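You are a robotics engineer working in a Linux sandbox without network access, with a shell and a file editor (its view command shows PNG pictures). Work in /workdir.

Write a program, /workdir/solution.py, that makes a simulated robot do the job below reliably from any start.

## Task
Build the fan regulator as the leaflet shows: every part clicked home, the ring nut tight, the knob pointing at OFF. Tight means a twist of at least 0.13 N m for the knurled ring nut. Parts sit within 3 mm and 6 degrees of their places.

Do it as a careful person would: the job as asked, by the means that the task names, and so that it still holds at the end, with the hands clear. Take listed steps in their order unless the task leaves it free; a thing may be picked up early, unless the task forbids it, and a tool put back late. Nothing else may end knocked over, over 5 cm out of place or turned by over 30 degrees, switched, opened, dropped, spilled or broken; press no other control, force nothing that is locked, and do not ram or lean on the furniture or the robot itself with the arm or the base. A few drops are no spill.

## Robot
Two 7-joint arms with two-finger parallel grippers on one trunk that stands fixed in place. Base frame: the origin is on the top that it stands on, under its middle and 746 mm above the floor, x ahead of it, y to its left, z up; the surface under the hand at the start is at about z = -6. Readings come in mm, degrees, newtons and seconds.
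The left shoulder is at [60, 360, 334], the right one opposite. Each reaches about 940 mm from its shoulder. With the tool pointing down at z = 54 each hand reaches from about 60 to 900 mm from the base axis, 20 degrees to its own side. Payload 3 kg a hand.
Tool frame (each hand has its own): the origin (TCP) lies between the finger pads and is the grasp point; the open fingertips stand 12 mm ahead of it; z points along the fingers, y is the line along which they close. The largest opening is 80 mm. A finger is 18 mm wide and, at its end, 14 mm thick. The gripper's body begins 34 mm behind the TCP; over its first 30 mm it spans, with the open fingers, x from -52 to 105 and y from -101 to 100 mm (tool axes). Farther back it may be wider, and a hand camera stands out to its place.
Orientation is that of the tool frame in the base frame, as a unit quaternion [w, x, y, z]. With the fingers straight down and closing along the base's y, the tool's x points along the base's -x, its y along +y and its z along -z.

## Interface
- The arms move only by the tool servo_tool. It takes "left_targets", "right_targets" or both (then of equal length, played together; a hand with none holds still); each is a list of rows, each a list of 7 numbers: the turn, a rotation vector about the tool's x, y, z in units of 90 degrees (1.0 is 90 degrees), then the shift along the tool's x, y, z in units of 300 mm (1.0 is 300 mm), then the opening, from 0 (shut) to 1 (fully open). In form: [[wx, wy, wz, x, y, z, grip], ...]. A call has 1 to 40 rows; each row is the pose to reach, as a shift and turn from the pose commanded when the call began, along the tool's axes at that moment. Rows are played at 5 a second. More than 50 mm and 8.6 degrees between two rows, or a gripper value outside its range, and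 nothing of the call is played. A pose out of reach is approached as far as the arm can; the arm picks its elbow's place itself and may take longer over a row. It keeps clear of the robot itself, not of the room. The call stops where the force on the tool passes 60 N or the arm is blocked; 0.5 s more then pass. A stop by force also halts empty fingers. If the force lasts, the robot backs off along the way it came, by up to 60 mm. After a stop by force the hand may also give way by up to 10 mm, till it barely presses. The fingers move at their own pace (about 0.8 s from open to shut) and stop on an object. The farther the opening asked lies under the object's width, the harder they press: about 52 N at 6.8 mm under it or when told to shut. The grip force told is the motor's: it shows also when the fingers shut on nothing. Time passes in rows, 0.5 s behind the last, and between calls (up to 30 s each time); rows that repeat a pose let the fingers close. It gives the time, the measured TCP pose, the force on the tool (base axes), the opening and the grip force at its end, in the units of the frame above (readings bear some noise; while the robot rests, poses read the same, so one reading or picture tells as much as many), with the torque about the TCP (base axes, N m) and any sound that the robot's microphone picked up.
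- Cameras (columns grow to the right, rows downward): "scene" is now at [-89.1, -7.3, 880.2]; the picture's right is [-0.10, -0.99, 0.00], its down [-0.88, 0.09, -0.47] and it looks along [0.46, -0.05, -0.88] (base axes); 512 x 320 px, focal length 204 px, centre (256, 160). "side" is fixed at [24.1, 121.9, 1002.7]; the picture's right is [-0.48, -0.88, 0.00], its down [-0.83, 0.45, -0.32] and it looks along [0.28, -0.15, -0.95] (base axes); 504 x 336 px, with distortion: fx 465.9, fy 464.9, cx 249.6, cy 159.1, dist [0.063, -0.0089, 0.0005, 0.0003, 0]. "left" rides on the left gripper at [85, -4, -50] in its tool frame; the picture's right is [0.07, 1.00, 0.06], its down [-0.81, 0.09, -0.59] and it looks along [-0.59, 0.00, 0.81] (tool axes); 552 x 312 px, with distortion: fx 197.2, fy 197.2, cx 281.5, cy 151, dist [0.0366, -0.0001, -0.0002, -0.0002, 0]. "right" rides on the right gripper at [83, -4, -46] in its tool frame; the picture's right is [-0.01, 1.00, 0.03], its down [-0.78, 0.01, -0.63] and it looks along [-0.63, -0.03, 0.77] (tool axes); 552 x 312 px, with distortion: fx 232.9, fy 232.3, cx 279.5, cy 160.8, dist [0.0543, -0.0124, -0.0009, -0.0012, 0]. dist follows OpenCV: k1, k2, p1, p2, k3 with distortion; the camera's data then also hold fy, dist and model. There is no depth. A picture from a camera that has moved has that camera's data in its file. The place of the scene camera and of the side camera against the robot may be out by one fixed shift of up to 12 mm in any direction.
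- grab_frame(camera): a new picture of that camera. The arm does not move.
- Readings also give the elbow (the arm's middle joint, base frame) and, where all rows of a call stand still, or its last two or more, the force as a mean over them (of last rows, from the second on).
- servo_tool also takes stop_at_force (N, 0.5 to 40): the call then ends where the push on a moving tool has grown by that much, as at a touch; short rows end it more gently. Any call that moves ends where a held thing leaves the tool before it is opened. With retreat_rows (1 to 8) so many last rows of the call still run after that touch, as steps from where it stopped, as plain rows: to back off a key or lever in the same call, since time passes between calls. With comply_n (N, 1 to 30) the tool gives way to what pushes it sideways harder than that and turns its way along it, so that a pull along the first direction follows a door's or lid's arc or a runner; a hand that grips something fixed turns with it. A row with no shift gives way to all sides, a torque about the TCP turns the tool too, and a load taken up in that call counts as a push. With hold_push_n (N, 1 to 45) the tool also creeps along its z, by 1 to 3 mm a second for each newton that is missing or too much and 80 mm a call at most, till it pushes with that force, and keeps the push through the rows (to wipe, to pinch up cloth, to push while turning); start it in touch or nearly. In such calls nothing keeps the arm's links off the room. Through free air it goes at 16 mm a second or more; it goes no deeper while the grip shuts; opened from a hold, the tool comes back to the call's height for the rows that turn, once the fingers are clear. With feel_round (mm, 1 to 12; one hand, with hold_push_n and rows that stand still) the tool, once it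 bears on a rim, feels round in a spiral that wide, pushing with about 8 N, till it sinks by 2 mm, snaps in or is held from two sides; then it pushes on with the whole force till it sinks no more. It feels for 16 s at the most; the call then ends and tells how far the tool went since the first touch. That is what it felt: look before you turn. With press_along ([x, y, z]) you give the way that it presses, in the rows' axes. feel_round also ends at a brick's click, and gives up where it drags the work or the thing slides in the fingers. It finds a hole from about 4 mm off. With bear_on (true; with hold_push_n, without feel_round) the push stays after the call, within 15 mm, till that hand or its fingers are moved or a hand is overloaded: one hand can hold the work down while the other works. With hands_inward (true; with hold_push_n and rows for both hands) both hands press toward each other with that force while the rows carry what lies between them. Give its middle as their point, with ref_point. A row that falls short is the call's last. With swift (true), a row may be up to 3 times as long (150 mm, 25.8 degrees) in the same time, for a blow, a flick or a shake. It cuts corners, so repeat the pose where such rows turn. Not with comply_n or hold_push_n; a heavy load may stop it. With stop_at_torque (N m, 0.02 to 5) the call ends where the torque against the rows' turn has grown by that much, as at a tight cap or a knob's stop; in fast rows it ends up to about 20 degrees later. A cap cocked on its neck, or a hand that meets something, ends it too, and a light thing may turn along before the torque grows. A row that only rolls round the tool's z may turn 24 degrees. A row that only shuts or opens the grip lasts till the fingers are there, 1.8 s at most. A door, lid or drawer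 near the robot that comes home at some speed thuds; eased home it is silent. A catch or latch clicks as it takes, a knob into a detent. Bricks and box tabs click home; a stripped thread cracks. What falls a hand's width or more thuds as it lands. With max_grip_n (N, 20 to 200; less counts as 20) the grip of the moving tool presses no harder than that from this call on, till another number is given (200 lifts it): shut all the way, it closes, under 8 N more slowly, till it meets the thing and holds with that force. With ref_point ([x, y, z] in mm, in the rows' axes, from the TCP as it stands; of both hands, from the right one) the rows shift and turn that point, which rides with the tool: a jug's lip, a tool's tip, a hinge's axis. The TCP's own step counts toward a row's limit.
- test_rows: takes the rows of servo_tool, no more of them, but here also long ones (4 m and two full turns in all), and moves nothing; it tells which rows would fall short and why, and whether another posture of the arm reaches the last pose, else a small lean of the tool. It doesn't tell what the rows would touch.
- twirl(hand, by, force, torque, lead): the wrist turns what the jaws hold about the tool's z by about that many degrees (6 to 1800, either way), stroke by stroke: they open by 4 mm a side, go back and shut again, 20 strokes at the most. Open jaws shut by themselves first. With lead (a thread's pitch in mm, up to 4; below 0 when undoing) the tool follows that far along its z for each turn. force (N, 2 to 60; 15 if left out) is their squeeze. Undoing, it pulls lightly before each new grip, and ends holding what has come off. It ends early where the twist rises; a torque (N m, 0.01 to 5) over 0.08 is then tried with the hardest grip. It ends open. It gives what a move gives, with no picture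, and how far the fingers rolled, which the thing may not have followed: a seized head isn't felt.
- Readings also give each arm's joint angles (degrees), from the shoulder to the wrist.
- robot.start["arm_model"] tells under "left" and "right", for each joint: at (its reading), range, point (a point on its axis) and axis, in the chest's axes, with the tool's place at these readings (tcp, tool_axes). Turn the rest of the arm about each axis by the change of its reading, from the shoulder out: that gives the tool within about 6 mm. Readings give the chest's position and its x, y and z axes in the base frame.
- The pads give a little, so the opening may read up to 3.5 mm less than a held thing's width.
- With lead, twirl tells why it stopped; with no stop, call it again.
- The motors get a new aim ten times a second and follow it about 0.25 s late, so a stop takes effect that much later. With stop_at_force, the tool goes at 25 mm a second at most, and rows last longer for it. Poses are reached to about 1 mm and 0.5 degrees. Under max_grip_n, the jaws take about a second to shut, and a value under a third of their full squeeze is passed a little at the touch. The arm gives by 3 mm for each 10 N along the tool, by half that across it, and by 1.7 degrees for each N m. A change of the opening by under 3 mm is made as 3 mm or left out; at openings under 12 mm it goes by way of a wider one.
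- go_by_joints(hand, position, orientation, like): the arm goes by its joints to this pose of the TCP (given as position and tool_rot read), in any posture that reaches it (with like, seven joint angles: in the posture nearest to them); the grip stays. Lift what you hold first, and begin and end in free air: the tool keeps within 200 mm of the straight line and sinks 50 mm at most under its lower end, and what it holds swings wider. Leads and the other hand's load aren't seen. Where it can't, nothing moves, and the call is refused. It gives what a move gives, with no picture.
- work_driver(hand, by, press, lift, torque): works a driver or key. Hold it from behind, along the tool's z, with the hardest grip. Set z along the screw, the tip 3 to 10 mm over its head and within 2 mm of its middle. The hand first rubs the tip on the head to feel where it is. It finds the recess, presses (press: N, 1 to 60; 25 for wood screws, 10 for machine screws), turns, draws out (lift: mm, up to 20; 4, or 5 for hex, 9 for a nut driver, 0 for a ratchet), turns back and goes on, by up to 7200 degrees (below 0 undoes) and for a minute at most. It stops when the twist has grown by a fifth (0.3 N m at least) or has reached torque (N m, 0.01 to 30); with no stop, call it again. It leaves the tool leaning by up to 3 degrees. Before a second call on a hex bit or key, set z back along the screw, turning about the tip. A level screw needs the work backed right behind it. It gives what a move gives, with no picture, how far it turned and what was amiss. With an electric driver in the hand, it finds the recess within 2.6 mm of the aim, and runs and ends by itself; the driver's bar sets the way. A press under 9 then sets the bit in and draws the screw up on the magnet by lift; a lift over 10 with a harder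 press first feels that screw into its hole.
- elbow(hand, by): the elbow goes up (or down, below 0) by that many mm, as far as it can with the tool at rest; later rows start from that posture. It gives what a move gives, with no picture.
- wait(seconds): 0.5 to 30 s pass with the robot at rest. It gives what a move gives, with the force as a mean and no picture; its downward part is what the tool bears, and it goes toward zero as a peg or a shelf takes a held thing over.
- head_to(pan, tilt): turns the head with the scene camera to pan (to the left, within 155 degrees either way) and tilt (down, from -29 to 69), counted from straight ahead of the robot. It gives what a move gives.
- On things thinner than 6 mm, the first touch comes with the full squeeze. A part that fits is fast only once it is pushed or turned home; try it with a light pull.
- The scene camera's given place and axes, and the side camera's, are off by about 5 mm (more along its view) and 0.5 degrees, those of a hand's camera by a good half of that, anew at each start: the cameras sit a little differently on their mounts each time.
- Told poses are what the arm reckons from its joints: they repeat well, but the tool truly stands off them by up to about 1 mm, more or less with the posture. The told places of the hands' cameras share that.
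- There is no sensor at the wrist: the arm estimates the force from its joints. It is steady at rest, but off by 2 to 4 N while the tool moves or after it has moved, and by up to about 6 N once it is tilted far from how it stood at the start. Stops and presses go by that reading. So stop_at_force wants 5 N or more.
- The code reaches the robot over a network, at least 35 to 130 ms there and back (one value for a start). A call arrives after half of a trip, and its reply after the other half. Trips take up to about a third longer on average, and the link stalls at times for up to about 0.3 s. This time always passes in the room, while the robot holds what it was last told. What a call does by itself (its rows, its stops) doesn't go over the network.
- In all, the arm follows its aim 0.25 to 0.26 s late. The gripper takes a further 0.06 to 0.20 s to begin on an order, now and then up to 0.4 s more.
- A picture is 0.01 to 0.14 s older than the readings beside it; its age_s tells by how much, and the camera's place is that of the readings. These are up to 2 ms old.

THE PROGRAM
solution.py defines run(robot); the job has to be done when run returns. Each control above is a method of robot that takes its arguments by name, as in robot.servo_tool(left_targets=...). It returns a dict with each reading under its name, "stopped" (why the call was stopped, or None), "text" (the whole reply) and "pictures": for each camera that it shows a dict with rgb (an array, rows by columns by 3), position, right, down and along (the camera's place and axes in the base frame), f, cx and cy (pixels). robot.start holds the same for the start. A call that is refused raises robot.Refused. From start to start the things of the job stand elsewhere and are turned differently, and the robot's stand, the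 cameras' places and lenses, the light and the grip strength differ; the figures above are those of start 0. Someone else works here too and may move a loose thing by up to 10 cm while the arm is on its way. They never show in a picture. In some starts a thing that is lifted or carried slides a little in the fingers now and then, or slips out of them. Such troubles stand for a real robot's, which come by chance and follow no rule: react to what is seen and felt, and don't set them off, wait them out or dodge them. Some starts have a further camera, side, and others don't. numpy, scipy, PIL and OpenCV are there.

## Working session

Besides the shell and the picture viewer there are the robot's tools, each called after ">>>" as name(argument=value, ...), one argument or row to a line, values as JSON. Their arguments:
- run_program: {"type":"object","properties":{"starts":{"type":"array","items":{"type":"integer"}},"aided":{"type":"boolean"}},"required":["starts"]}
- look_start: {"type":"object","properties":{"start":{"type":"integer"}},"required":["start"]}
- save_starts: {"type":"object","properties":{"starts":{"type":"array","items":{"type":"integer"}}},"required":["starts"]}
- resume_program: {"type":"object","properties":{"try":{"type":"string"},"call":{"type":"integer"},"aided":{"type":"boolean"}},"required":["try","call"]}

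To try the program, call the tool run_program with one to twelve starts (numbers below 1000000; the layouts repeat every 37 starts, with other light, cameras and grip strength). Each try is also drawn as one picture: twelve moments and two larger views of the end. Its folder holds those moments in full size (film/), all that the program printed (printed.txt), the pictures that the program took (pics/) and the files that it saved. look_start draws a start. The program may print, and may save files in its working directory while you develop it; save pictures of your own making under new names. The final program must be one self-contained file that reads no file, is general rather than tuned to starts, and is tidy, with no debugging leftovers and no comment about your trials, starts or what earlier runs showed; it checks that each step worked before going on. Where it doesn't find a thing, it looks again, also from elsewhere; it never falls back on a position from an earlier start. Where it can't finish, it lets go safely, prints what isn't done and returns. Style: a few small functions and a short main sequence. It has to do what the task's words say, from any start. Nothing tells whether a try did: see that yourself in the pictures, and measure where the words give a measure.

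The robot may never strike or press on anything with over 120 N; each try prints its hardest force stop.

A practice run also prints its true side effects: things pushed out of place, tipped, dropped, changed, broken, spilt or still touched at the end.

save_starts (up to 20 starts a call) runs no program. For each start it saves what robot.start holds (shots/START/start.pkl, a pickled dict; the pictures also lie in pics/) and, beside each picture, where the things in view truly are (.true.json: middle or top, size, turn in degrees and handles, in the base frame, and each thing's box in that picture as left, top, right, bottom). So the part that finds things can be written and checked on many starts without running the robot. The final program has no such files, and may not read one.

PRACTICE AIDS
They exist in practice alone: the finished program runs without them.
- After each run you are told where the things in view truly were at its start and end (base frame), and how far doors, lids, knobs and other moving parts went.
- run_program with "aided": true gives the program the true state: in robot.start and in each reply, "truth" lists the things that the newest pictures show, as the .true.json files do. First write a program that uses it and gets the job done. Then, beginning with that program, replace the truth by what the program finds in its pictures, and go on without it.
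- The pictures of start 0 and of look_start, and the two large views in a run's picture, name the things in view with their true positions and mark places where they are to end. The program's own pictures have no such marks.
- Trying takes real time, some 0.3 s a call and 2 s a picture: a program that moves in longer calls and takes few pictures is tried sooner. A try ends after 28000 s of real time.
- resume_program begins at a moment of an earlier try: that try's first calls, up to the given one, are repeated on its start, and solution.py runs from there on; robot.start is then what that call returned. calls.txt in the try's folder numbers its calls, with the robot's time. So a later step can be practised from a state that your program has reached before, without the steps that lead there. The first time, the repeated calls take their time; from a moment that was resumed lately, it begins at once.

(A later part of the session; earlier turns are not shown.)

```bash
cd /workdir/dev && cat d_move.py e_see.py
```

```text
# ---------------------------------------------------------------- moving about

def box_points(low, high, spacing):
    """Points over the surface of a box."""
    axes = [np.linspace(a, b, int(np.ceil((b - a) / spacing)) + 1) for a, b in zip(low, high)]
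    points = np.stack(np.meshgrid(*axes), -1).reshape(-1, 3)
    return points[np.any((points == low) | (points == high), 1)]


FINGER_POINTS = np.vstack([box_points(c.min(0), c.max(0), 3.6) for c in FINGER.corners])
BODY_POINTS = np.vstack([box_points([-24, -103, -60], [24, 103, -32], 7),
                         box_points([-34, -103, -100], [34, 103, -70], 30),
                         box_points([-52.5, -20, -80], [-24, 20, -45], 12),
                         *[np.c_[circle(124)[::2], np.full(12, z)] for z in range(-105, -300, -45)]])
CAMERA_POINTS = box_points([-24, -16, -28], [24, 16, 1], 10)


def hand_points(arm, tool, opening):
    return np.vstack([finger.outer(FINGER_POINTS) for finger in fingers(tool, opening)]
                     + [apply(tool, BODY_POINTS), apply(tool @ arm.mount, CAMERA_POINTS)])


def is_clear(points, obstacles, margin):
    for thing in obstacles:
        local = thing.inner(points)
        near = (local > thing.shape.low - margin) & (local < thing.shape.high + margin)
        near = near[:, 0] & near[:, 1] & near[:, 2]
        if near.any() and thing.shape.distance(local[near]).min() < margin:
            return False
    return True


def raised(pose, height):
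    return shift(max(height - pose[2, 3], 0) * Z) @ pose


def routes(arm, goal, obstacles):
    """Clear ways to the goal: up, across and down, the shortest first."""
    hub = hand_pose([370, 200 * arm.sign, 0], -35 * arm.sign)
    for lift, stops in [(0, []), (40, []), (90, []), (90, [hub]), (200, []), (200, [hub]), (330, [hub])]:
        height = min(arm.position[2], goal[2, 3], 150) + lift
        corners = [raised(pose, height) for pose in [arm.pose, *stops, goal]]
        across = [pose for a, b in zip(corners, corners[1:]) for pose in arm.sweep(a, b)]
        if all(is_clear(swept_points(arm, pose), obstacles, 9) for pose in across[:-1]):
            yield through(arm.pose, [corners[0], *across, goal])


def swept_points(arm, tool):
    points = hand_points(arm, tool, max(arm.width, arm.opening))
    return np.vstack([points, apply(tool, arm.load.outer(arm.load.shape.edges[::3, :3]))]) if arm.load else points


def suits_elbow(arm, path, walls):
    """Whether the elbow stays up and off the walls along the path."""
    postures = np.array(list(arm.postures_along(path)))
    elbows = np.array([arm.forward(joints)[2] for joints in postures[::2]])
    return (abs(postures[:, 2]).max() < max(abs(arm.joints[2]) + 20, 80)
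            and all(wall.distance(elbows).min() > min(wall.distance(elbows[0]) - 5, 135) for wall in walls))


def travel(bench, arm, goal, onward=()):
    """Takes the hand to the goal if it can get there and on through the onward poses."""
    arm.raise_elbow()
    for path in itertools.islice(routes(arm, goal, bench.airspace()), 4):
        whole = path + through(goal, list(onward))
        if not suits_elbow(arm, whole, bench.walls): log("   ELBOW", arm.side, arm.joints, goal[:3, 3], arm.posture(goal), list(arm.postures_along(whole))[-1].round())  # DEBUG
        if suits_elbow(arm, whole, bench.walls) and arm.can_follow(whole):
            if arm.play(path):
                log("   stopped", arm.reply["stopped"][:120], arm.position, arm.joints)  # DEBUG
                raise Failed("the arm was stopped on its way")
            if arm.is_at(goal, 15, 8) and not arm.is_at(goal, 1.5, 1):
                arm.wait()
                arm.settle(goal)
            if not arm.is_at(goal, 5, 3): log("   travel missed", arm.side, goal[:3, 3], arm.position, arm.joints, arm.reply["stopped"])  # DEBUG
            return arm.is_at(goal, 5, 3)
    return False


PARKED = [10, -2, 0, 48, 0, 134, 10]


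def park(bench, arm):
    """Raises the arm high above everything, where it can untwist without swinging."""
    home = arm.forward(PARKED)[0]
    arrived = arm.is_at(home, 50, 3) or travel(bench, arm, shift(-40 * Z) @ home)
    if not arrived:
        log("   PARK BY JOINTS", arm.side, arm.position, arm.joints)  # DEBUG
        arm.move(raised(arm.pose, 300))
    if not arrived or abs(arm.joints - PARKED)[::2].max() > 20:
        before = arm.joints  # DEBUG
        arm.call("go_by_joints", hand=arm.side, position=home[:3, 3].tolist(), orientation=[0, 0, 1, 0], like=PARKED)
        log("   untwist", arm.side, before.round(), "UNWIND ODD %s" % arm.joints if abs(arm.joints - PARKED).max() > 8 else "")  # DEBUG


Viewpoint = collections.namedtuple("Viewpoint", "cost arm pose sight wrist")


def viewpoints(arm, target, ceiling):
    """Poses above the ceiling from which the hand's camera sees the target."""
    inward = unit(np.cross(target - arm.shoulder, Z))
    points = hand_points(arm, np.eye(4), 80)
    for yaw, lean, tilt in itertools.product(range(0, 360, 30), (0, -20, -40, 20), (0, 25)):
        pose = shift(target) @ turn(lean * inward) @ hand_pose([0, 0, 0], yaw, tilt) @ shift(-arm.mount[:3, 3])
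        sight = (pose @ turn(-(34 + tilt / 3) * Y))[:3, 2]
        distance = max((apply(pose, points)[:, 2].min() - ceiling) / sight[2], 135)
        pose = shift(-distance * sight) @ pose
        strain = arm.strain(pose) if distance < 240 and sight[2] < -0.55 else np.inf
        if strain < 1.5:
            yield Viewpoint(strain + (abs(lean) + tilt + distance) / 100, arm, pose, sight, arm.posture(pose)[6])


def look_around(bench, arms, target, count=3):
    """Pictures of the target from different sides."""
    obstacles, views, taken = bench.obstacles(), [], []
    tall = [thing for thing in obstacles if thing.distance(target) > 8]
    options = [option for arm in arms for option in viewpoints(arm, target, bench.ceiling(target))
               if not any(thing.hides(target - 150 * option.sight, np.array([target]), 5)[0] for thing in tall)
               and is_clear(hand_points(arm, option.pose, 80), obstacles, 10)]

    def cost(option):
        likeness = sum(max(1 - angle_between(option.sight, sight) / 50, 0) for sight in taken)
        return option.cost + 2.5 * likeness + abs(option.wrist - option.arm.joints[6]) / 600 + 2 * (option.arm is not bench.active)

    for _ in range(min(len(options), 25)):
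        options.sort(key=cost)
        option = options.pop(0)
        option.arm.opening = 80
        if bench.go(option.arm, option.pose):
            views.append(option.arm.look())
            taken.append(option.sight)
        if len(views) == count:
            break
    return views


# ---------------------------------------------------------------- finding things by colour

def tones(view):
    """Per pixel: red against green, yellow against blue, and lightness, all as logarithms."""
    logs = np.log(cv2.GaussianBlur(view.rgb, (0, 0), 0.8) + 10)
    return logs @ np.array([[1, -1, 0], [0.5, 0.5, -1], [1 / 3] * 3], np.float32).T


def has_colour(tone, colour):
    hue, spread, palest, deepest, darkest, lightest = colour
    depth = np.hypot(tone[..., 0], tone[..., 1])
    return ((abs(wrap(bearing(tone.T).T - hue)) <= spread) & (depth >= palest) & (depth < deepest)
            & (tone[..., 2] > darkest) & (tone[..., 2] < lightest))


def strangeness(tone, usual):
    """How many standard deviations each pixel is from most of the usual ones."""
    middle, spread = np.median(usual, 0), np.diag([0.03, 0.05, 0.3]) ** 2
    for _ in range(3):
        off = usual - middle
        off = off[np.sum(off @ inv(spread) * off, 1) < 9]
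        spread = off.T @ off / (len(off) + 1) + np.diag([0.012, 0.018, 0.15]) ** 2
    return norm((tone - middle) @ np.linalg.cholesky(inv(spread)).astype(np.float32), axis=-1)


class Sight:
    """A view, with how much each pixel stands out from the mat or the table behind it."""

    def __init__(self, view, nest, clutter):
        self.view, self.tone, self.maps = view, tones(view), {}
        size, eye = view.rgb.shape[1::-1], view.camera[:3, 3]
        pixels = np.stack(np.meshgrid(*[np.arange(1, n, 3) for n in size]), -1)
        top, ground = (view.on_plane(pixels, nest.outer(depth * Z)[2]) for depth in (-0.2, -12))

        def region(flags):
            return cv2.resize(flags.reshape(pixels.shape[:2]).astype(np.uint8), size)

        mat, slab = nest.like(MAT).distance(top) < 0, nest.like(MAT).hides(eye, ground, 0)
        busy = np.any([thing.hides(eye, ground, 3) for thing in clutter], 0)
        hand = np.any([finger.hides(eye, ground) for finger in fingers(view.tool, view.width)], 0)
        self.seen, self.standout = 1 - region(hand), 1 - 0.3 * region(busy).astype(np.float32)
        level = np.median(self.tone[::4, ::4, 2])
        for surface in (mat, slab & ~mat, ~slab):
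            area = region(surface & ~busy & ~hand)
            usual = self.tone[area > 0]
            if len(usual) > 300:
                near = cv2.dilate(area, np.ones((7, 7))) > 0
                odd = strangeness(self.tone[near], usual[::len(usual) // 3000 + 1])
                self.standout[near] = np.clip((odd - 2.5) / 2, 0, self.standout[near])
        self.standout = cv2.dilate(cv2.erode(self.standout, np.ones((5, 5))), np.ones((3, 3)))
        self.tone[..., 2] -= level

    def evidence(self, colour, points):
        """From 1 where the picture shows a thing of this colour at a point to -1 where not; 0 where it can't tell."""
        if colour not in self.maps:
            votes = (2 * has_colour(self.tone, colour) * self.standout - 1) * self.seen
            if colour is BRASS:
                votes[(votes < 0) & has_colour(self.tone, GLARE) & (self.standout > 0.9)] = 0
            self.maps[colour] = np.pad(votes[1:-1, 1:-1], 1).astype(np.float32)
        return sample(self.maps[colour], self.view.project(points))


CELL = 3.0
GROUND = np.stack(np.meshgrid(np.arange(30, 620, CELL), np.arange(-600, 680, CELL), [0]), -1)[:, :, 0]


def coolness(views, points):
    """How much bluer than wood the points look in the views; zero where they aren't seen."""
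    total, count = 0, 0.1
    for view in views:
        seen = in_sight(view, points.reshape(-1, 3)).reshape(points.shape[:-1])
        total, count = total + seen * sample(0.3 - tones(view)[..., :2].sum(-1), view.project(points)), count + seen
    return total / count


def find_mat(views):
    """The mat, as the bluest rectangle of its size in the views, and how well its edges fit."""
    ground, options = cv2.blur(coolness(views, GROUND), (11, 11)), []
    for yaw in range(-120, -59, 2):
        corners = apply(turn(yaw * Z), 0.96 * MAT.corners[0][:4])[:, :2] / CELL + 125
        rectangle = cv2.fillConvexPoly(np.zeros((251, 251)), np.round(corners).astype(np.int32), 1)
        score = cv2.filter2D(ground, -1, rectangle, borderType=cv2.BORDER_CONSTANT)
        options.append((score.max(), shift(GROUND.reshape(-1, 3)[score.argmax()]) @ turn(yaw * Z)))
    return fit(Thing(MAT, best(options), 0.96), views, [20, 20, 20, 0, 0, 3, 0.05], (16, 8, 4, 4, 3))


def find_leaflet(views, nest):
    """The leaflet, as the sheet that leans behind the mat, and how well its edges fit."""
    guesses = [Thing(LEAFLET, nest.frame(x, 162, -7) @ turn(LEAFLET_LEAN * X)) for x in range(-160, 161, 4)]
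    feet = np.array([guess.outer(np.mgrid[-210:211:4, 8:40:4, :1].T.reshape(-1, 3)) for guess in guesses])
    return fit(guesses[coolness(views, feet).sum(1).argmax()], views, [10, 10, 0, 0, 0, 4], (12, 6, 3, 2))


def likely_places(part, sights, bench):
    """Scores and places of the patches that have the part's colour and size."""
    places = GROUND + (cv2.dilate(bench.floor(GROUND), np.ones((3, 3)))[..., None] + 0.8 * part.size.min()) * Z
    votes = np.array([sight.evidence(part.colours[0], places) for sight in sights])
    shown = np.maximum(votes, 0).sum(0) / (np.sum(votes != 0, 0) + 0.3)
    radius = np.sqrt(np.prod(np.sort(part.size)[1:]) / np.pi) / CELL
    score = cv2.GaussianBlur(shown, (0, 0), 0.6 * radius) - cv2.GaussianBlur(shown, (0, 0), 1.5 * radius)
    peaks = (score == cv2.dilate(score, np.ones((9, 9)))) & (score > 0.12)
    return zip(score[peaks], places[peaks])


CUBE = np.vstack([np.roll([[side, a, b] for a in np.linspace(-5, 5, 6) / 6 for b in np.linspace(-5, 5, 6) / 6], k, 1)
                  for side in (1, -1) for k in range(3)])


def patches(part):
    """For each coloured solid of the part: its colour, points over its surface, and their areas as vectors."""
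    for colour, corners, (normals, offsets) in zip(part.colours, part.shape.corners, part.shape.hulls):
        middle, half = corners.mean(0), np.ptp(corners, axis=0) / 2
        planes = normals / (offsets - normals @ middle)[:, None]
        depths = CUBE * half @ planes.T
        reach = 1 / depths.max(1, keepdims=True)
        yield colour, middle + CUBE * half * reach, planes[depths.argmax(1)] * reach ** 3 * half.prod() / 9


def covered(part, sights, bench, turns, places):
    """Rests the part at these turns and places; tells the areas of its colour that it then covers, less all others."""
    def outer(points):
        return places[:, None] + (points - part.middle) * bench.nest.scale @ turns.transpose(0, 2, 1)

    rim = outer(np.vstack([*part.shape.corners, part.shape.edges[::len(part.shape.edges) // (50 if part.small else 150), :3]]))
    places[:, 2] += (bench.floor(rim) - rim[..., 2]).max(1)
    total = 0
    for (colour, points, areas), sight in itertools.product(patches(part), sights):
        facing = np.maximum((unit(sight.view.camera[:3, 3] - places)[:, None] @ turns)[:, 0] @ areas.T, 0)
        total += np.sum(facing * sight.evidence(colour, outer(points)), 1)
    return total


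def likely_poses(part, sights, bench, place, flat, random):
    """Different poses near the place that match the part's colour best, lying flat or leaning anyhow."""
    tips = [0, 90 * X, 90 * Y][:(2 if part.round else 3) if part.small else 1]
    turns = np.array([(turn(yaw * Z) @ turn(tip + (not flat) * random.normal(0, 25 if part.small else 5, 3)))[:3, :3]
                      for tip in tips for yaw in range(0, 360, 40)])
    seeds, places = np.arange(len(turns)), np.tile(place, (len(turns), 1))
    for stride in 0.75 ** np.arange(10):
        steps = stride * random.normal(size=(len(seeds), 9, 6)) * (np.arange(9) > 0)[:, None]
        spins = Rotation.from_rotvec(steps[..., 3:].reshape(-1, 3) * [not flat, not flat, 1] * 0.3).as_matrix()
        turns = spins @ np.repeat(turns, 9, 0)
        places = (places[:, None] + steps[..., :3] * (3 + part.size.max() / 8)).reshape(-1, 3)
        scores = covered(part, sights, bench, turns, places)
        winners = 9 * seeds + scores.reshape(-1, 9).argmax(1)
        turns, places, scores = turns[winners], places[winners], scores[winners]
    things = []
    for seed in np.argsort(-scores):
        pose = shift(places[seed])
        pose[:3, :3] = turns[seed]
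        thing = Thing(part.shape, pose @ shift(-part.middle * bench.nest.scale), bench.nest.scale)
        if scores[seed] > 0.75 * scores.max() and all(other.distance(thing.corners()).max() > 2 for other in things):
            thing.score = scores[seed]  # DEBUG
            things.append(thing)
    return things[:4]


MARK = np.array(list(itertools.product([1], np.linspace(-1, 1, 9), np.linspace(-1, 1, 15))))


def the_right_way_round(part, thing, views, others):
    """The part turned so that its marks lie where the pictures show them, or else where none can see them."""
    if not len(part.marks):
        return thing
    poses, score = thing.pose @ np.diag([thing.scale] * 3 + [1]) @ part.turns, 0
    for mark, view in itertools.product(part.marks, views):
        points = (MARK @ mark) @ poses[:, :3, :3].transpose(0, 2, 1) + poses[:, None, :3, 3]
        middles, normals = points.mean(1), unit(poses[:, :3, :3] @ np.cross(*mark[1:]))
        facing = np.sum(unit(view.camera[:3, 3] - middles) * normals, 1) * in_sight(view, middles, others)
        colours = sample(view.rgb, view.project(points)) + 10
        plain = np.median(colours, 1, keepdims=True)
        contrast = np.average(norm(colours - plain, axis=2) / norm(plain, axis=2), 1, np.exp(-4 * MARK[:, 1] ** 2))
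        score += np.clip(facing - 0.2, 0, 0.4) * (contrast - 0.1)
    the_right_way_round.debug = score  # DEBUG
    pose = poses[score.argmax()]
    pose[:3, :3] /= thing.scale
    return thing.at(pose)


def levelled(part, thing):
    """The part lying flat on its nearest face, and how far it had to tip for that."""
    axes = thing.pose[:3, 2 if part.round else 0:3].T
    tip, middle = swing(best((axis[2], axis) for axis in [*axes, *-axes]), Z), thing.outer(part.middle)
    return thing.at(shift(middle) @ turn(tip) @ shift(-middle) @ thing.pose), norm(tip)


def refined(part, thing, views, others):
    """The part fitted to its edges from a near guess, and how well it fits; lying flat counts for a little."""
    for reaches in ((4, 3, 2), (2, 2)):
        thing, quality = fit(the_right_way_round(part, thing, views, others), views, [3, 3, 1, 8, 8, 10], reaches, others)
    flat, tip = levelled(part, thing)
    flat, flat_quality = fit(flat, views, [2, 2, 1, 0, 0, 5], (3, 2, 1.5), others) if tip < 12 else (None, -1)
    return (flat, flat_quality) if flat_quality > quality - (0.15 if tip < 6.5 else 0.06) else (thing, quality - 0.06)


def measure(part, sights, bench, place, rounds=4):
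    """The part as it lies near the place, and how well it fits there."""
    sights = [sight for sight in sights if in_sight(sight.view, np.array([place]))[0]]
    views, random, options = [sight.view for sight in sights], np.random.default_rng(0), [(None, 0)]
    seat = bench.seated(part)
    for count in range(rounds * bool(sights)):
        guesses = likely_poses(part, sights, bench, place, count == 0, random)
        if count == 0 and norm((place - seat.position)[:2]) < 20:
            guesses += [seat.at(seat.frame(height * Z)) for height in (1, 5, 9)]
        options += [refined(part, guess, views, bench.screens(part)) for guess in guesses]
        if max(quality for _, quality in options) > 0.75 - 0.1 * count:
            break
    measure.debug = options  # DEBUG
    return max(options, key=lambda option: option[1])


def agreement(part, thing, sights, others=()):
    """From 1 where the pictures show the part's colour all over it to -1 where they show none of it."""
    _, points, _ = next(patches(part))
    points = thing.outer(0.8 * points + 0.2 * part.middle)
    votes = np.array([sight.evidence(part.colours[0], points) * in_sight(sight.view, points, others) for sight in sights])
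    return votes.sum() / max(np.count_nonzero(votes), len(points) / 2)


def plausibility(part, place, bench):
    """One for a place on or beside the mat; less far from it, over another thing, or where a close look failed."""
    beyond = bench.nest.like(MAT).distance(place) - 75
    others = bench.lying(part) + ([] if part in bench.handled else bench.built())
    over = any(thing.hides(place + 99 * Z, np.array([place - 99 * Z]))[0] for thing in others)
    doubts = sum(doubted is part and norm(place - there) < 20 for doubted, there in bench.doubts)
    return np.exp(-max(beyond, 0) / 50) * 0.3 ** over * 0.5 ** doubts


def search(part, sights, bench):
    """The likeliest of the things that look like the part in the pictures, or None."""
    places = [(score * plausibility(part, place, bench), place) for score, place in likely_places(part, sights, bench)]
    options = [(0.02, None)]
    for _, place in sorted(places, key=lambda pair: -pair[0])[:4]:
        thing, quality = measure(part, sights, bench, place, rounds=2)
        if thing:
            on_edge = part is NUT and abs(thing.pose[2, 2]) < 0.7
            options.append((quality * (agreement(part, thing, sights, bench.screens(part)) + 0.2)
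                            * plausibility(part, thing.outer(part.middle), bench) * 0.4 ** on_edge, thing))
    search.debug = options  # DEBUG
    return best(options)
```

```bash
cd /workdir/dev && cat f_plan.py g_bench.py
```

```text
# ---------------------------------------------------------------- planning grasps

TILT_RANGE = (-25, 50)
PAD = np.array(list(itertools.product(np.arange(-8.5, 9), [0], np.arange(-5.5, 12))))
PAD_SHIFTS = np.array(sorted(itertools.product(np.arange(-16, 16.1, 0.4), [0], np.arange(-30, 4, 0.4)), key=norm))

# Held is the part's pose in the shut hand, tilt that of the hand as it sets the part down.
Grasp = collections.namedtuple("Grasp", "cost pose opening held width tilt final")
Move = collections.namedtuple("Move", "arm grasp target")


def closing_lines(part, thing):
    """The roughly level lines along which the jaws can close on the part."""
    x, y, z = thing.pose[:3, :3].T
    lines = [x, y, z]
    if part.round:
        level = unit(np.cross(z, Z)) if abs(z[2]) < 0.97 else x
        lines = [apply(turn(angle * z), level) for angle in range(0, 180, 15)] + [z]
    return [sign * line for line in lines for sign in (1, -1) if abs(line[2]) < 0.6]


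def turnings(part, thing, hand):
    """The faces that this hand can bring uppermost, with its tilt at setting down and the angle left to topple."""
    closing, axis = hand[:3, 1], thing.pose[:3, 2]
    first = axis if abs(closing @ axis) < 0.5 else unit(Z - closing[2] * closing) if part.round else thing.pose[:3, 0]
    for quarter in range(4):
        face = apply(turn(90 * quarter * closing), first)
        wanted = bearing([-face @ hand[:3, 2], face @ hand[:3, 0]])
        tilt = np.clip(wanted, *TILT_RANGE)
        upends = face @ axis > 0.99
        if abs(wanted - tilt) < (34 if part is SWITCH and upends else 16) and (face @ axis > axis[2] + 0.1 or face[2] > 0.7):
            yield face, tilt, abs(wanted - tilt)


def grasp_on(part, thing, hand, aim, margins):
    """The hand's pose with the pads as near the aim as the fingertips' margins allow, and the area that they hold."""
    corners = thing.outer(part.shape.corners[0])
    places, allowed = aim + (PAD_SHIFTS - 3 * Z) @ hand[:3, :3].T, True
    for up, margin in margins:
        allowed &= places @ up - abs(up @ hand[:3, :3]) @ [9, 0, 12] >= (corners @ up).min() + margin
    pose = placed(hand, places[allowed.argmax()])
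    pad = apply(pose, PAD + (np.ptp(corners @ hand[:3, 1]) / 2 - 0.7) * Y)
    return pose, np.sum(thing.distance(pad) < 0) * allowed.any()


def square_grasps(part, thing, offsets=(0,)):
    """Ways to hold the part squarely; those that stand it up cost less, and those that can seat it least."""
    corners, (_, lengthwise, axis) = thing.outer(part.shape.corners[0]), thing.pose[:3, :3].T
    for closing, tilt in itertools.product(closing_lines(part, thing), (0, 15, -15, 32, *TILT_RANGE, 57)):
        level = hand_pose([0, 0, 0], bearing(closing) - 90)
        hand = turn(swing(level[:3, 1], closing)) @ level @ turn(tilt * Y)
        length, width, height = np.ptp(corners @ np.c_[level[:3, 0], closing, Z], axis=0)
        ready = (axis[2] > 0.99 and abs(tilt) < (40 if part in (BOARD, DIAL) else 6)
                 and (abs(closing @ lengthwise) > 0.99 or part.round or part is DIAL))
        for (face, end_tilt, topple), final, rise, offset in itertools.product(
                turnings(part, thing, hand), {False, ready}, {0, 3, 6, max(height - 7, 0)}, offsets):
            margins = [(Z, min(0.8, part.free) + rise), (-(hand @ turn(-end_tilt * Y))[:3, 2], part.free if final else 0.8)]
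            pose, area = grasp_on(part, thing, hand, thing.outer(part.middle) + offset * length * level[:3, 0], margins)
            if area >= 22 and width < 72:
                cost = (abs(tilt) / 60 + 20 / area + rise / 10 + 3 * abs(offset) + abs(closing[2])
                        + max(topple - 16, 0) / 8 - 4 * (face @ axis + final))
                yield Grasp(cost, pose, min(width + 16, 80), inv(pose) @ thing.pose, width, end_tilt, final)


def easy_grasps(part, thing):
    for grasp in square_grasps(part, thing):
        yield from (grasp, grasp._replace(cost=grasp.cost + 0.3, opening=grasp.width + 8))


def awkward_grasps(part, thing):
    """Ways to get the part out of a corner: the jaws come off its middle or askew, and square it as they shut."""
    corners, middle = thing.outer(part.shape.corners[0]), thing.outer(part.middle)
    yaws = [0] if part.round and abs(thing.pose[2, 2]) > 0.97 else (0, 15, -15, 30, -30, 45)
    rolls = (0, 10, -10, 18, -18) if np.ptp(corners[:, 2]) > 20 else [0]
    for grasp in square_grasps(part, thing, (0, 0.13, -0.13, 0.26, -0.26)):
        carried_level = abs(angle_between(grasp.pose[:3, 2], -Z) - abs(grasp.tilt)) < 8 and not grasp.final
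        for yaw, roll in itertools.product(yaws, rolls) if carried_level else [(0, 0)]:
            pose = shift(middle) @ turn(yaw * Z) @ turn(roll * grasp.pose[:3, 0]) @ shift(-middle) @ grasp.pose
            span = np.ptp(corners @ pose[:3, 1])
            for aside, room in [(0, 14), (0, 7)] + [(side * aside, 7) for aside in (12, 25) for side in (1, -1)]:
                if span + room + 2 * abs(aside) <= 81:
                    yield grasp._replace(cost=grasp.cost + abs(yaw) / 60 + abs(roll) / 20 + abs(aside) / 25 + 4 / room,
                                         pose=pose @ shift(aside * Y), opening=min(span + room + 2 * abs(aside), 80))


def effort(arm, pose, opening, obstacles):
    """The arm's strain in lowering the hand to the pose; infinite where the hand doesn't fit there."""
    points = hand_points(arm, pose, opening)
    points[(points - pose[:3, 3]) @ pose[:3, 2] > 0, 2] += 2.3  # The fingertips may come near the ground.
    if not is_clear(points, obstacles, 2.5):
        return np.inf
    return max(arm.strain(pose), arm.strain(shift(60 * Z) @ pose))


def stages(bench, part, arm):
    """Free places on the mat, the roomiest and handiest first."""
    radius = norm(part.shape.high - part.shape.low) / 2
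    spots = bench.nest.outer(np.mgrid[-280:281:20, radius - 120:100 - radius:15, :1].T.reshape(-1, 3))
    room = np.min([thing.distance(spots + 5 * Z) for thing in bench.standing()], 0) - radius
    score = np.minimum(room, 50) - norm(spots[:, :2] - [330, 60 * arm.sign], axis=1) / 10
    for _ in range(6):
        spot = spots[score.argmax()]
        score[norm(spots - spot, axis=1) < 50] = -np.inf
        yield spot


def set_downs(bench, part, grasp, arm):
    """Efforts and poses in which this grasp can set the part down so that the hand can take it further."""
    others = bench.obstacles(without=part)
    for spot, yaw in itertools.product(stages(bench, part, arm), range(0, 360, 30)):
        there = bench.loose[part].at(hand_pose(spot, yaw, grasp.tilt) @ grasp.held)
        there = there.at(shift(spot - [*there.outer(part.middle)[:2], there.corners()[:, 2].min()]) @ there.pose)
        strain, (x, _, z) = effort(arm, there.pose @ inv(grasp.held), grasp.width + 20, others), there.pose[:3, :3].T
        if strain < 0.6 and is_clear(there.outer(part.shape.edges[:, :3]), bench.standing(part), 6) and any(
                all(effort(arm, hand_pose(spot + off, bearing(way), tilt), part.size[1] + 16, others) < 0.6
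                    for off in ring(outline(16, 16), 16))
                for way, tilt in ([(x, 0), (-x, 0)] if abs(z[2]) > 0.7 else zip((-z, z), TILT_RANGE))):
            yield strain, there.pose


def seats(bench, part, grasp, arm):
    """Efforts and poses in which this grasp can seat the part. The nut goes on with the wrist straight."""
    seat = bench.seated(part).pose
    if part is NUT:
        seat = seat @ turn((bearing(seat[:3, 3] - arm.shoulder) - bearing(-(seat @ inv(grasp.held))[:3, 0])) * Z)
    others = bench.obstacles(without=part)[:-len(bench.built())]
    for spin in part.ways_round:
        yield (10 if part is NUT else 3) * effort(arm, seat @ spin @ inv(grasp.held), grasp.width + 8, others), seat @ spin


def reluctance(bench, arm, pose):
    """What it costs to change arms, and to come in a way that didn't work out before."""
    if any(move.arm is arm and are_near(move.grasp.pose, pose, 2, 4) for move in bench.out_of_reach):
        return np.inf
    tried = [move.grasp.pose for move in bench.mishaps + bench.out_of_reach
             if move.arm is arm and are_near(move.grasp.pose, pose, 25, 181)]
    return 0.5 * (arm is not bench.active) + sum(
        are_near(old, pose, 15, 12) + 0.7 * (angle_between(old[:3, 2], pose[:3, 2]) < 8) for old in tried)


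def best_move(bench, part, grasps):
    """The best of the grasps' ways to bring the part a step nearer to its seat, or None."""
    choice, least, served, obstacles = None, np.inf, set(), bench.obstacles()
    for grasp, arm in itertools.product(sorted(grasps(part, bench.loose[part]), key=lambda g: g.cost), bench.arms):
        kind = arm, grasp.pose[:3, :3].tobytes(), grasp.tilt, grasp.final
        if kind in served or grasp.cost > least:
            continue
        cost = grasp.cost + effort(arm, grasp.pose, grasp.opening, obstacles)
        cost += reluctance(bench, arm, grasp.pose) if cost < least else 0
        if cost < least:
            served.add(kind)
            for strain, target in itertools.islice((seats if grasp.final else set_downs)(bench, part, grasp, arm), 2):
                if cost + strain < least:
                    choice, least = Move(arm, grasp, target), cost + strain
    return choice


def drags(bench, part):
    """Ways to drag the part into the open: room to spare, arm, pose with the shut fingertips on the part, shift."""
    def room(points):
        return min(other.distance(points).min() for other in bench.standing(part))

    thing, others = bench.loose[part], bench.obstacles(without=part)
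    rim = thing.outer(part.shape.edges[::3, :3]) + 2 * Z
    ways = [way for way in ring(circle(90), 0) if is_clear(np.vstack([rim + k * way / 4 for k in (1, 2, 3, 4)]), others, 0)]
    ways = sorted(ways, key=lambda way: -room(rim + way) - 0.02 * way @ np.mean(ways, 0))
    top = np.r_[thing.outer(part.middle)[:2], thing.outer(part.shape.corners[0])[:, 2].max()]
    for way, arm, yaw, tilt in itertools.product(ways[:1], bench.arms, range(0, 360, 10), (20, 35, 48, 56)):
        pose = hand_pose(top, yaw, tilt) @ shift(9, 0, -12)
        strain = max(effort(arm, there, 0, others) for there in (pose, shift(way) @ pose))
        if strain < np.inf:
            yield min(room(hand_points(arm, pose, 0)), 30) - 10 * strain, arm, pose, way


# ---------------------------------------------------------------- the bench

class Bench:
    """What is known of the things on the table. One arm works at a time, by its own measure of the nest."""

    def __init__(self, robot):
        self.sounds = []  # What was heard since work on the present part began.
        self.arms = [Arm(robot, side, self.sounds) for side in ("right", "left")]
        self.active, self.leaflet, self.stand = self.arms[0], None, Thing(STAND, np.eye(4))
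        self.nests, self.loose, self.handled, self.fitted, self.walls = {}, {}, set(), [], []
        self.survey_offsets = itertools.cycle(np.array([(0, 0, 0), (25, 60, 25), (10, -60, 50)]))
        self.mishaps, self.out_of_reach = [], []  # Moves that didn't work out, and that an arm couldn't follow.
        self.doubts = []  # Parts and places where a close look didn't find them.

    @property
    def nest(self):
        return self.nests[self.active]

    @property
    def clicked(self):
        return self.sounds.count("snap") > self.sounds.count("pop")

    def seated(self, part):
        return Thing(part.shape, self.nest.frame(part.seat), self.nest.scale)

    def built(self):
        return [self.nest] + [self.seated(part) for part in self.fitted]

    def lying(self, without=None):
        return [thing for part, thing in self.loose.items() if part is not without]

    def screens(self, part=None):
        """The things that may hide a part."""
        return [self.nest.like(MAT), *self.built(), *self.lying(part)]

    def standing(self, without=None):
        """Everything that stands on the table or the mat."""
        return [self.nest.like(RESTS), self.stand, self.leaflet.like(LEAFLET_ROOM), *self.lying(without), *self.built()]

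    def obstacles(self, without=None):
        return [self.nest.like(TABLE), self.nest.like(MAT), *self.walls, *self.standing(without)]

    def floor(self, points):
        """The height of the table, the mat or what is built on it, under each point."""
        heights = height_map(self.nest, tuple(self.fitted))
        cells = np.clip(np.round(self.nest.inner(points)[..., :2] + 600).astype(int), 0, 1199)
        return self.nest.position[2] + self.nest.scale * heights[cells[..., 1], cells[..., 0]]

    def ceiling(self, point):
        """The height above which the hand and its load pass over everything near the point."""
        near = self.built() if norm(self.nest.inner(point)[:2]) < 65 else []
        return max(thing.corners()[:, 2].max() for thing in [self.nest.like(HEADROOM), *near]) + 11

    def above(self, arm, pose):
        return shift((self.ceiling(pose[:3, 3]) - swept_points(arm, pose)[:, 2].min()) * Z) @ pose

    def airspace(self):
        return [self.nest.like(HEADROOM), *self.obstacles()] if self.leaflet else []

    def use(self, arm):
        if arm is not self.active or abs(arm.joints[2]) > 60:
            park(self, self.active)
        self.active = arm

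    def go(self, arm, pose, onward=()):
        self.use(arm)
        return travel(self, arm, pose, onward)

    def go_above(self, arm, pose, opening):
        """Takes the hand to above the pose, if it can go down to it from there."""
        arm.opening = opening
        return self.go(arm, self.above(arm, pose), [pose])

    def sights(self, views):
        clutter = [self.leaflet, self.stand, self.stand.like(PLATES), *self.built()]
        return [Sight(view, self.nests[view.arm], clutter) for view in views]


@functools.lru_cache(maxsize=1)
def height_map(nest, fitted):
    """Heights over the nest's frame, a cell to the millimetre."""
    solids = [MAT.corners[0] * [0.997, 0.992, 1], *RESTS.corners, *NEST.corners]
    solids += [part.shape.corners[0] + part.seat for part in fitted]
    heights = np.full((1200, 1200), -12.0)
    for corners in sorted(solids, key=lambda corners: corners[-1, 2]):
        cv2.fillConvexPoly(heights, np.round(corners[:len(corners) // 2, :2] + 600).astype(np.int32), corners[-1, 2])
    return heights


def survey(bench):
    """Pictures of the whole table from both hands; each survey takes them from other places."""
    views, offset = [], next(bench.survey_offsets)
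    for arm in sorted(bench.arms, key=lambda arm: arm is not bench.active):
        arm.opening = 80
        for x, y, tilt in [(390, 370, 20), (285, 370, 42), (245, 120, 35), (390, 120, 20)]:
            if bench.go(arm, hand_pose(offset + [x, 40 + y * arm.sign, 290], 0, tilt) @ shift(-arm.mount[:3, 3])):
                views.append(arm.look())
    return views


def calibrate(bench, arm, views):
    """Measures the nest, the kit's scale and how the arm's camera truly sits on its hand."""
    bench.use(arm)
    nest, views = bench.nest, [view for view in views if view.arm is arm]
    for side in (1, -1):
        for yaw in (60, -90):
            heading = bearing(nest.position - arm.shoulder) + side * arm.sign * yaw
            if bench.go(arm, hand_pose(nest.position, heading, 35) @ shift(-88 * Z)):
                views.append(arm.look())
        views += look_around(bench, [arm], nest.outer(12 * Z), 4)
        arm.mount = arm.told_mount
        found, quality = fit(nest, views, [5, 5, 5, 0, 0, 2, 0.03, 5, 3, 5, 0.4, 0.4, 0.4], (16, 8, 5, 3, 2, 1.5, 1.5))
        log("calibrated", arm.side, len(views), "q%.2f" % quality, found.position, round(found.scale, 3), arm.mount[:3, 3] - arm.told_mount[:3, 3], TRUTH and brief(TRUTH.get("regulator base")))  # DEBUG
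        if quality > 0.42:
            bench.nests[arm] = found
            return
    raise Failed("the regulator's base was not found")


def find_bench(bench):
    """Finds the mat, the leaflet and the nest; gives the pictures of the table."""
    for _ in range(3):
        views = survey(bench)
        mat, mat_quality = find_mat(views)
        leaflet, leaflet_quality = find_leaflet(views, mat.like(NEST))
        log("mat q%.2f" % mat_quality, mat.position, "leaflet q%.2f" % leaflet_quality, leaflet.outer([0, 193, 0]), TRUTH and brief(TRUTH.get("fan regulator leaflet")))  # DEBUG
        if min(mat_quality, leaflet_quality) > 0.2:
            bench.nests, bench.leaflet = dict.fromkeys(bench.arms, mat.like(NEST)), leaflet
            bench.walls = [Thing(WALLS, mat.pose)]
            for arm in sorted(bench.arms, key=lambda arm: arm is not bench.active):
                calibrate(bench, arm, views)
            bench.leaflet, _ = find_leaflet(views, bench.nest)
            log("leaflet", bench.leaflet.outer([0, 193, 0]))  # DEBUG
            return views
    raise Failed("the kit's mat and leaflet were not found")


def take_stock(bench, views):
    """Notes roughly where each loose part lies, the large ones first so that they aren't taken for small ones."""
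    sights, bench.loose = bench.sights(views), {}
    for part in sorted(set(PARTS) - set(bench.fitted), key=lambda part: -part.size.prod()):
        thing = search(part, sights, bench)
        if thing:
            bench.loose[part] = thing
        log(" stock", part.name, [round(float(o[0]), 2) for o in search.debug[1:]], versus(part, thing))  # DEBUG
```

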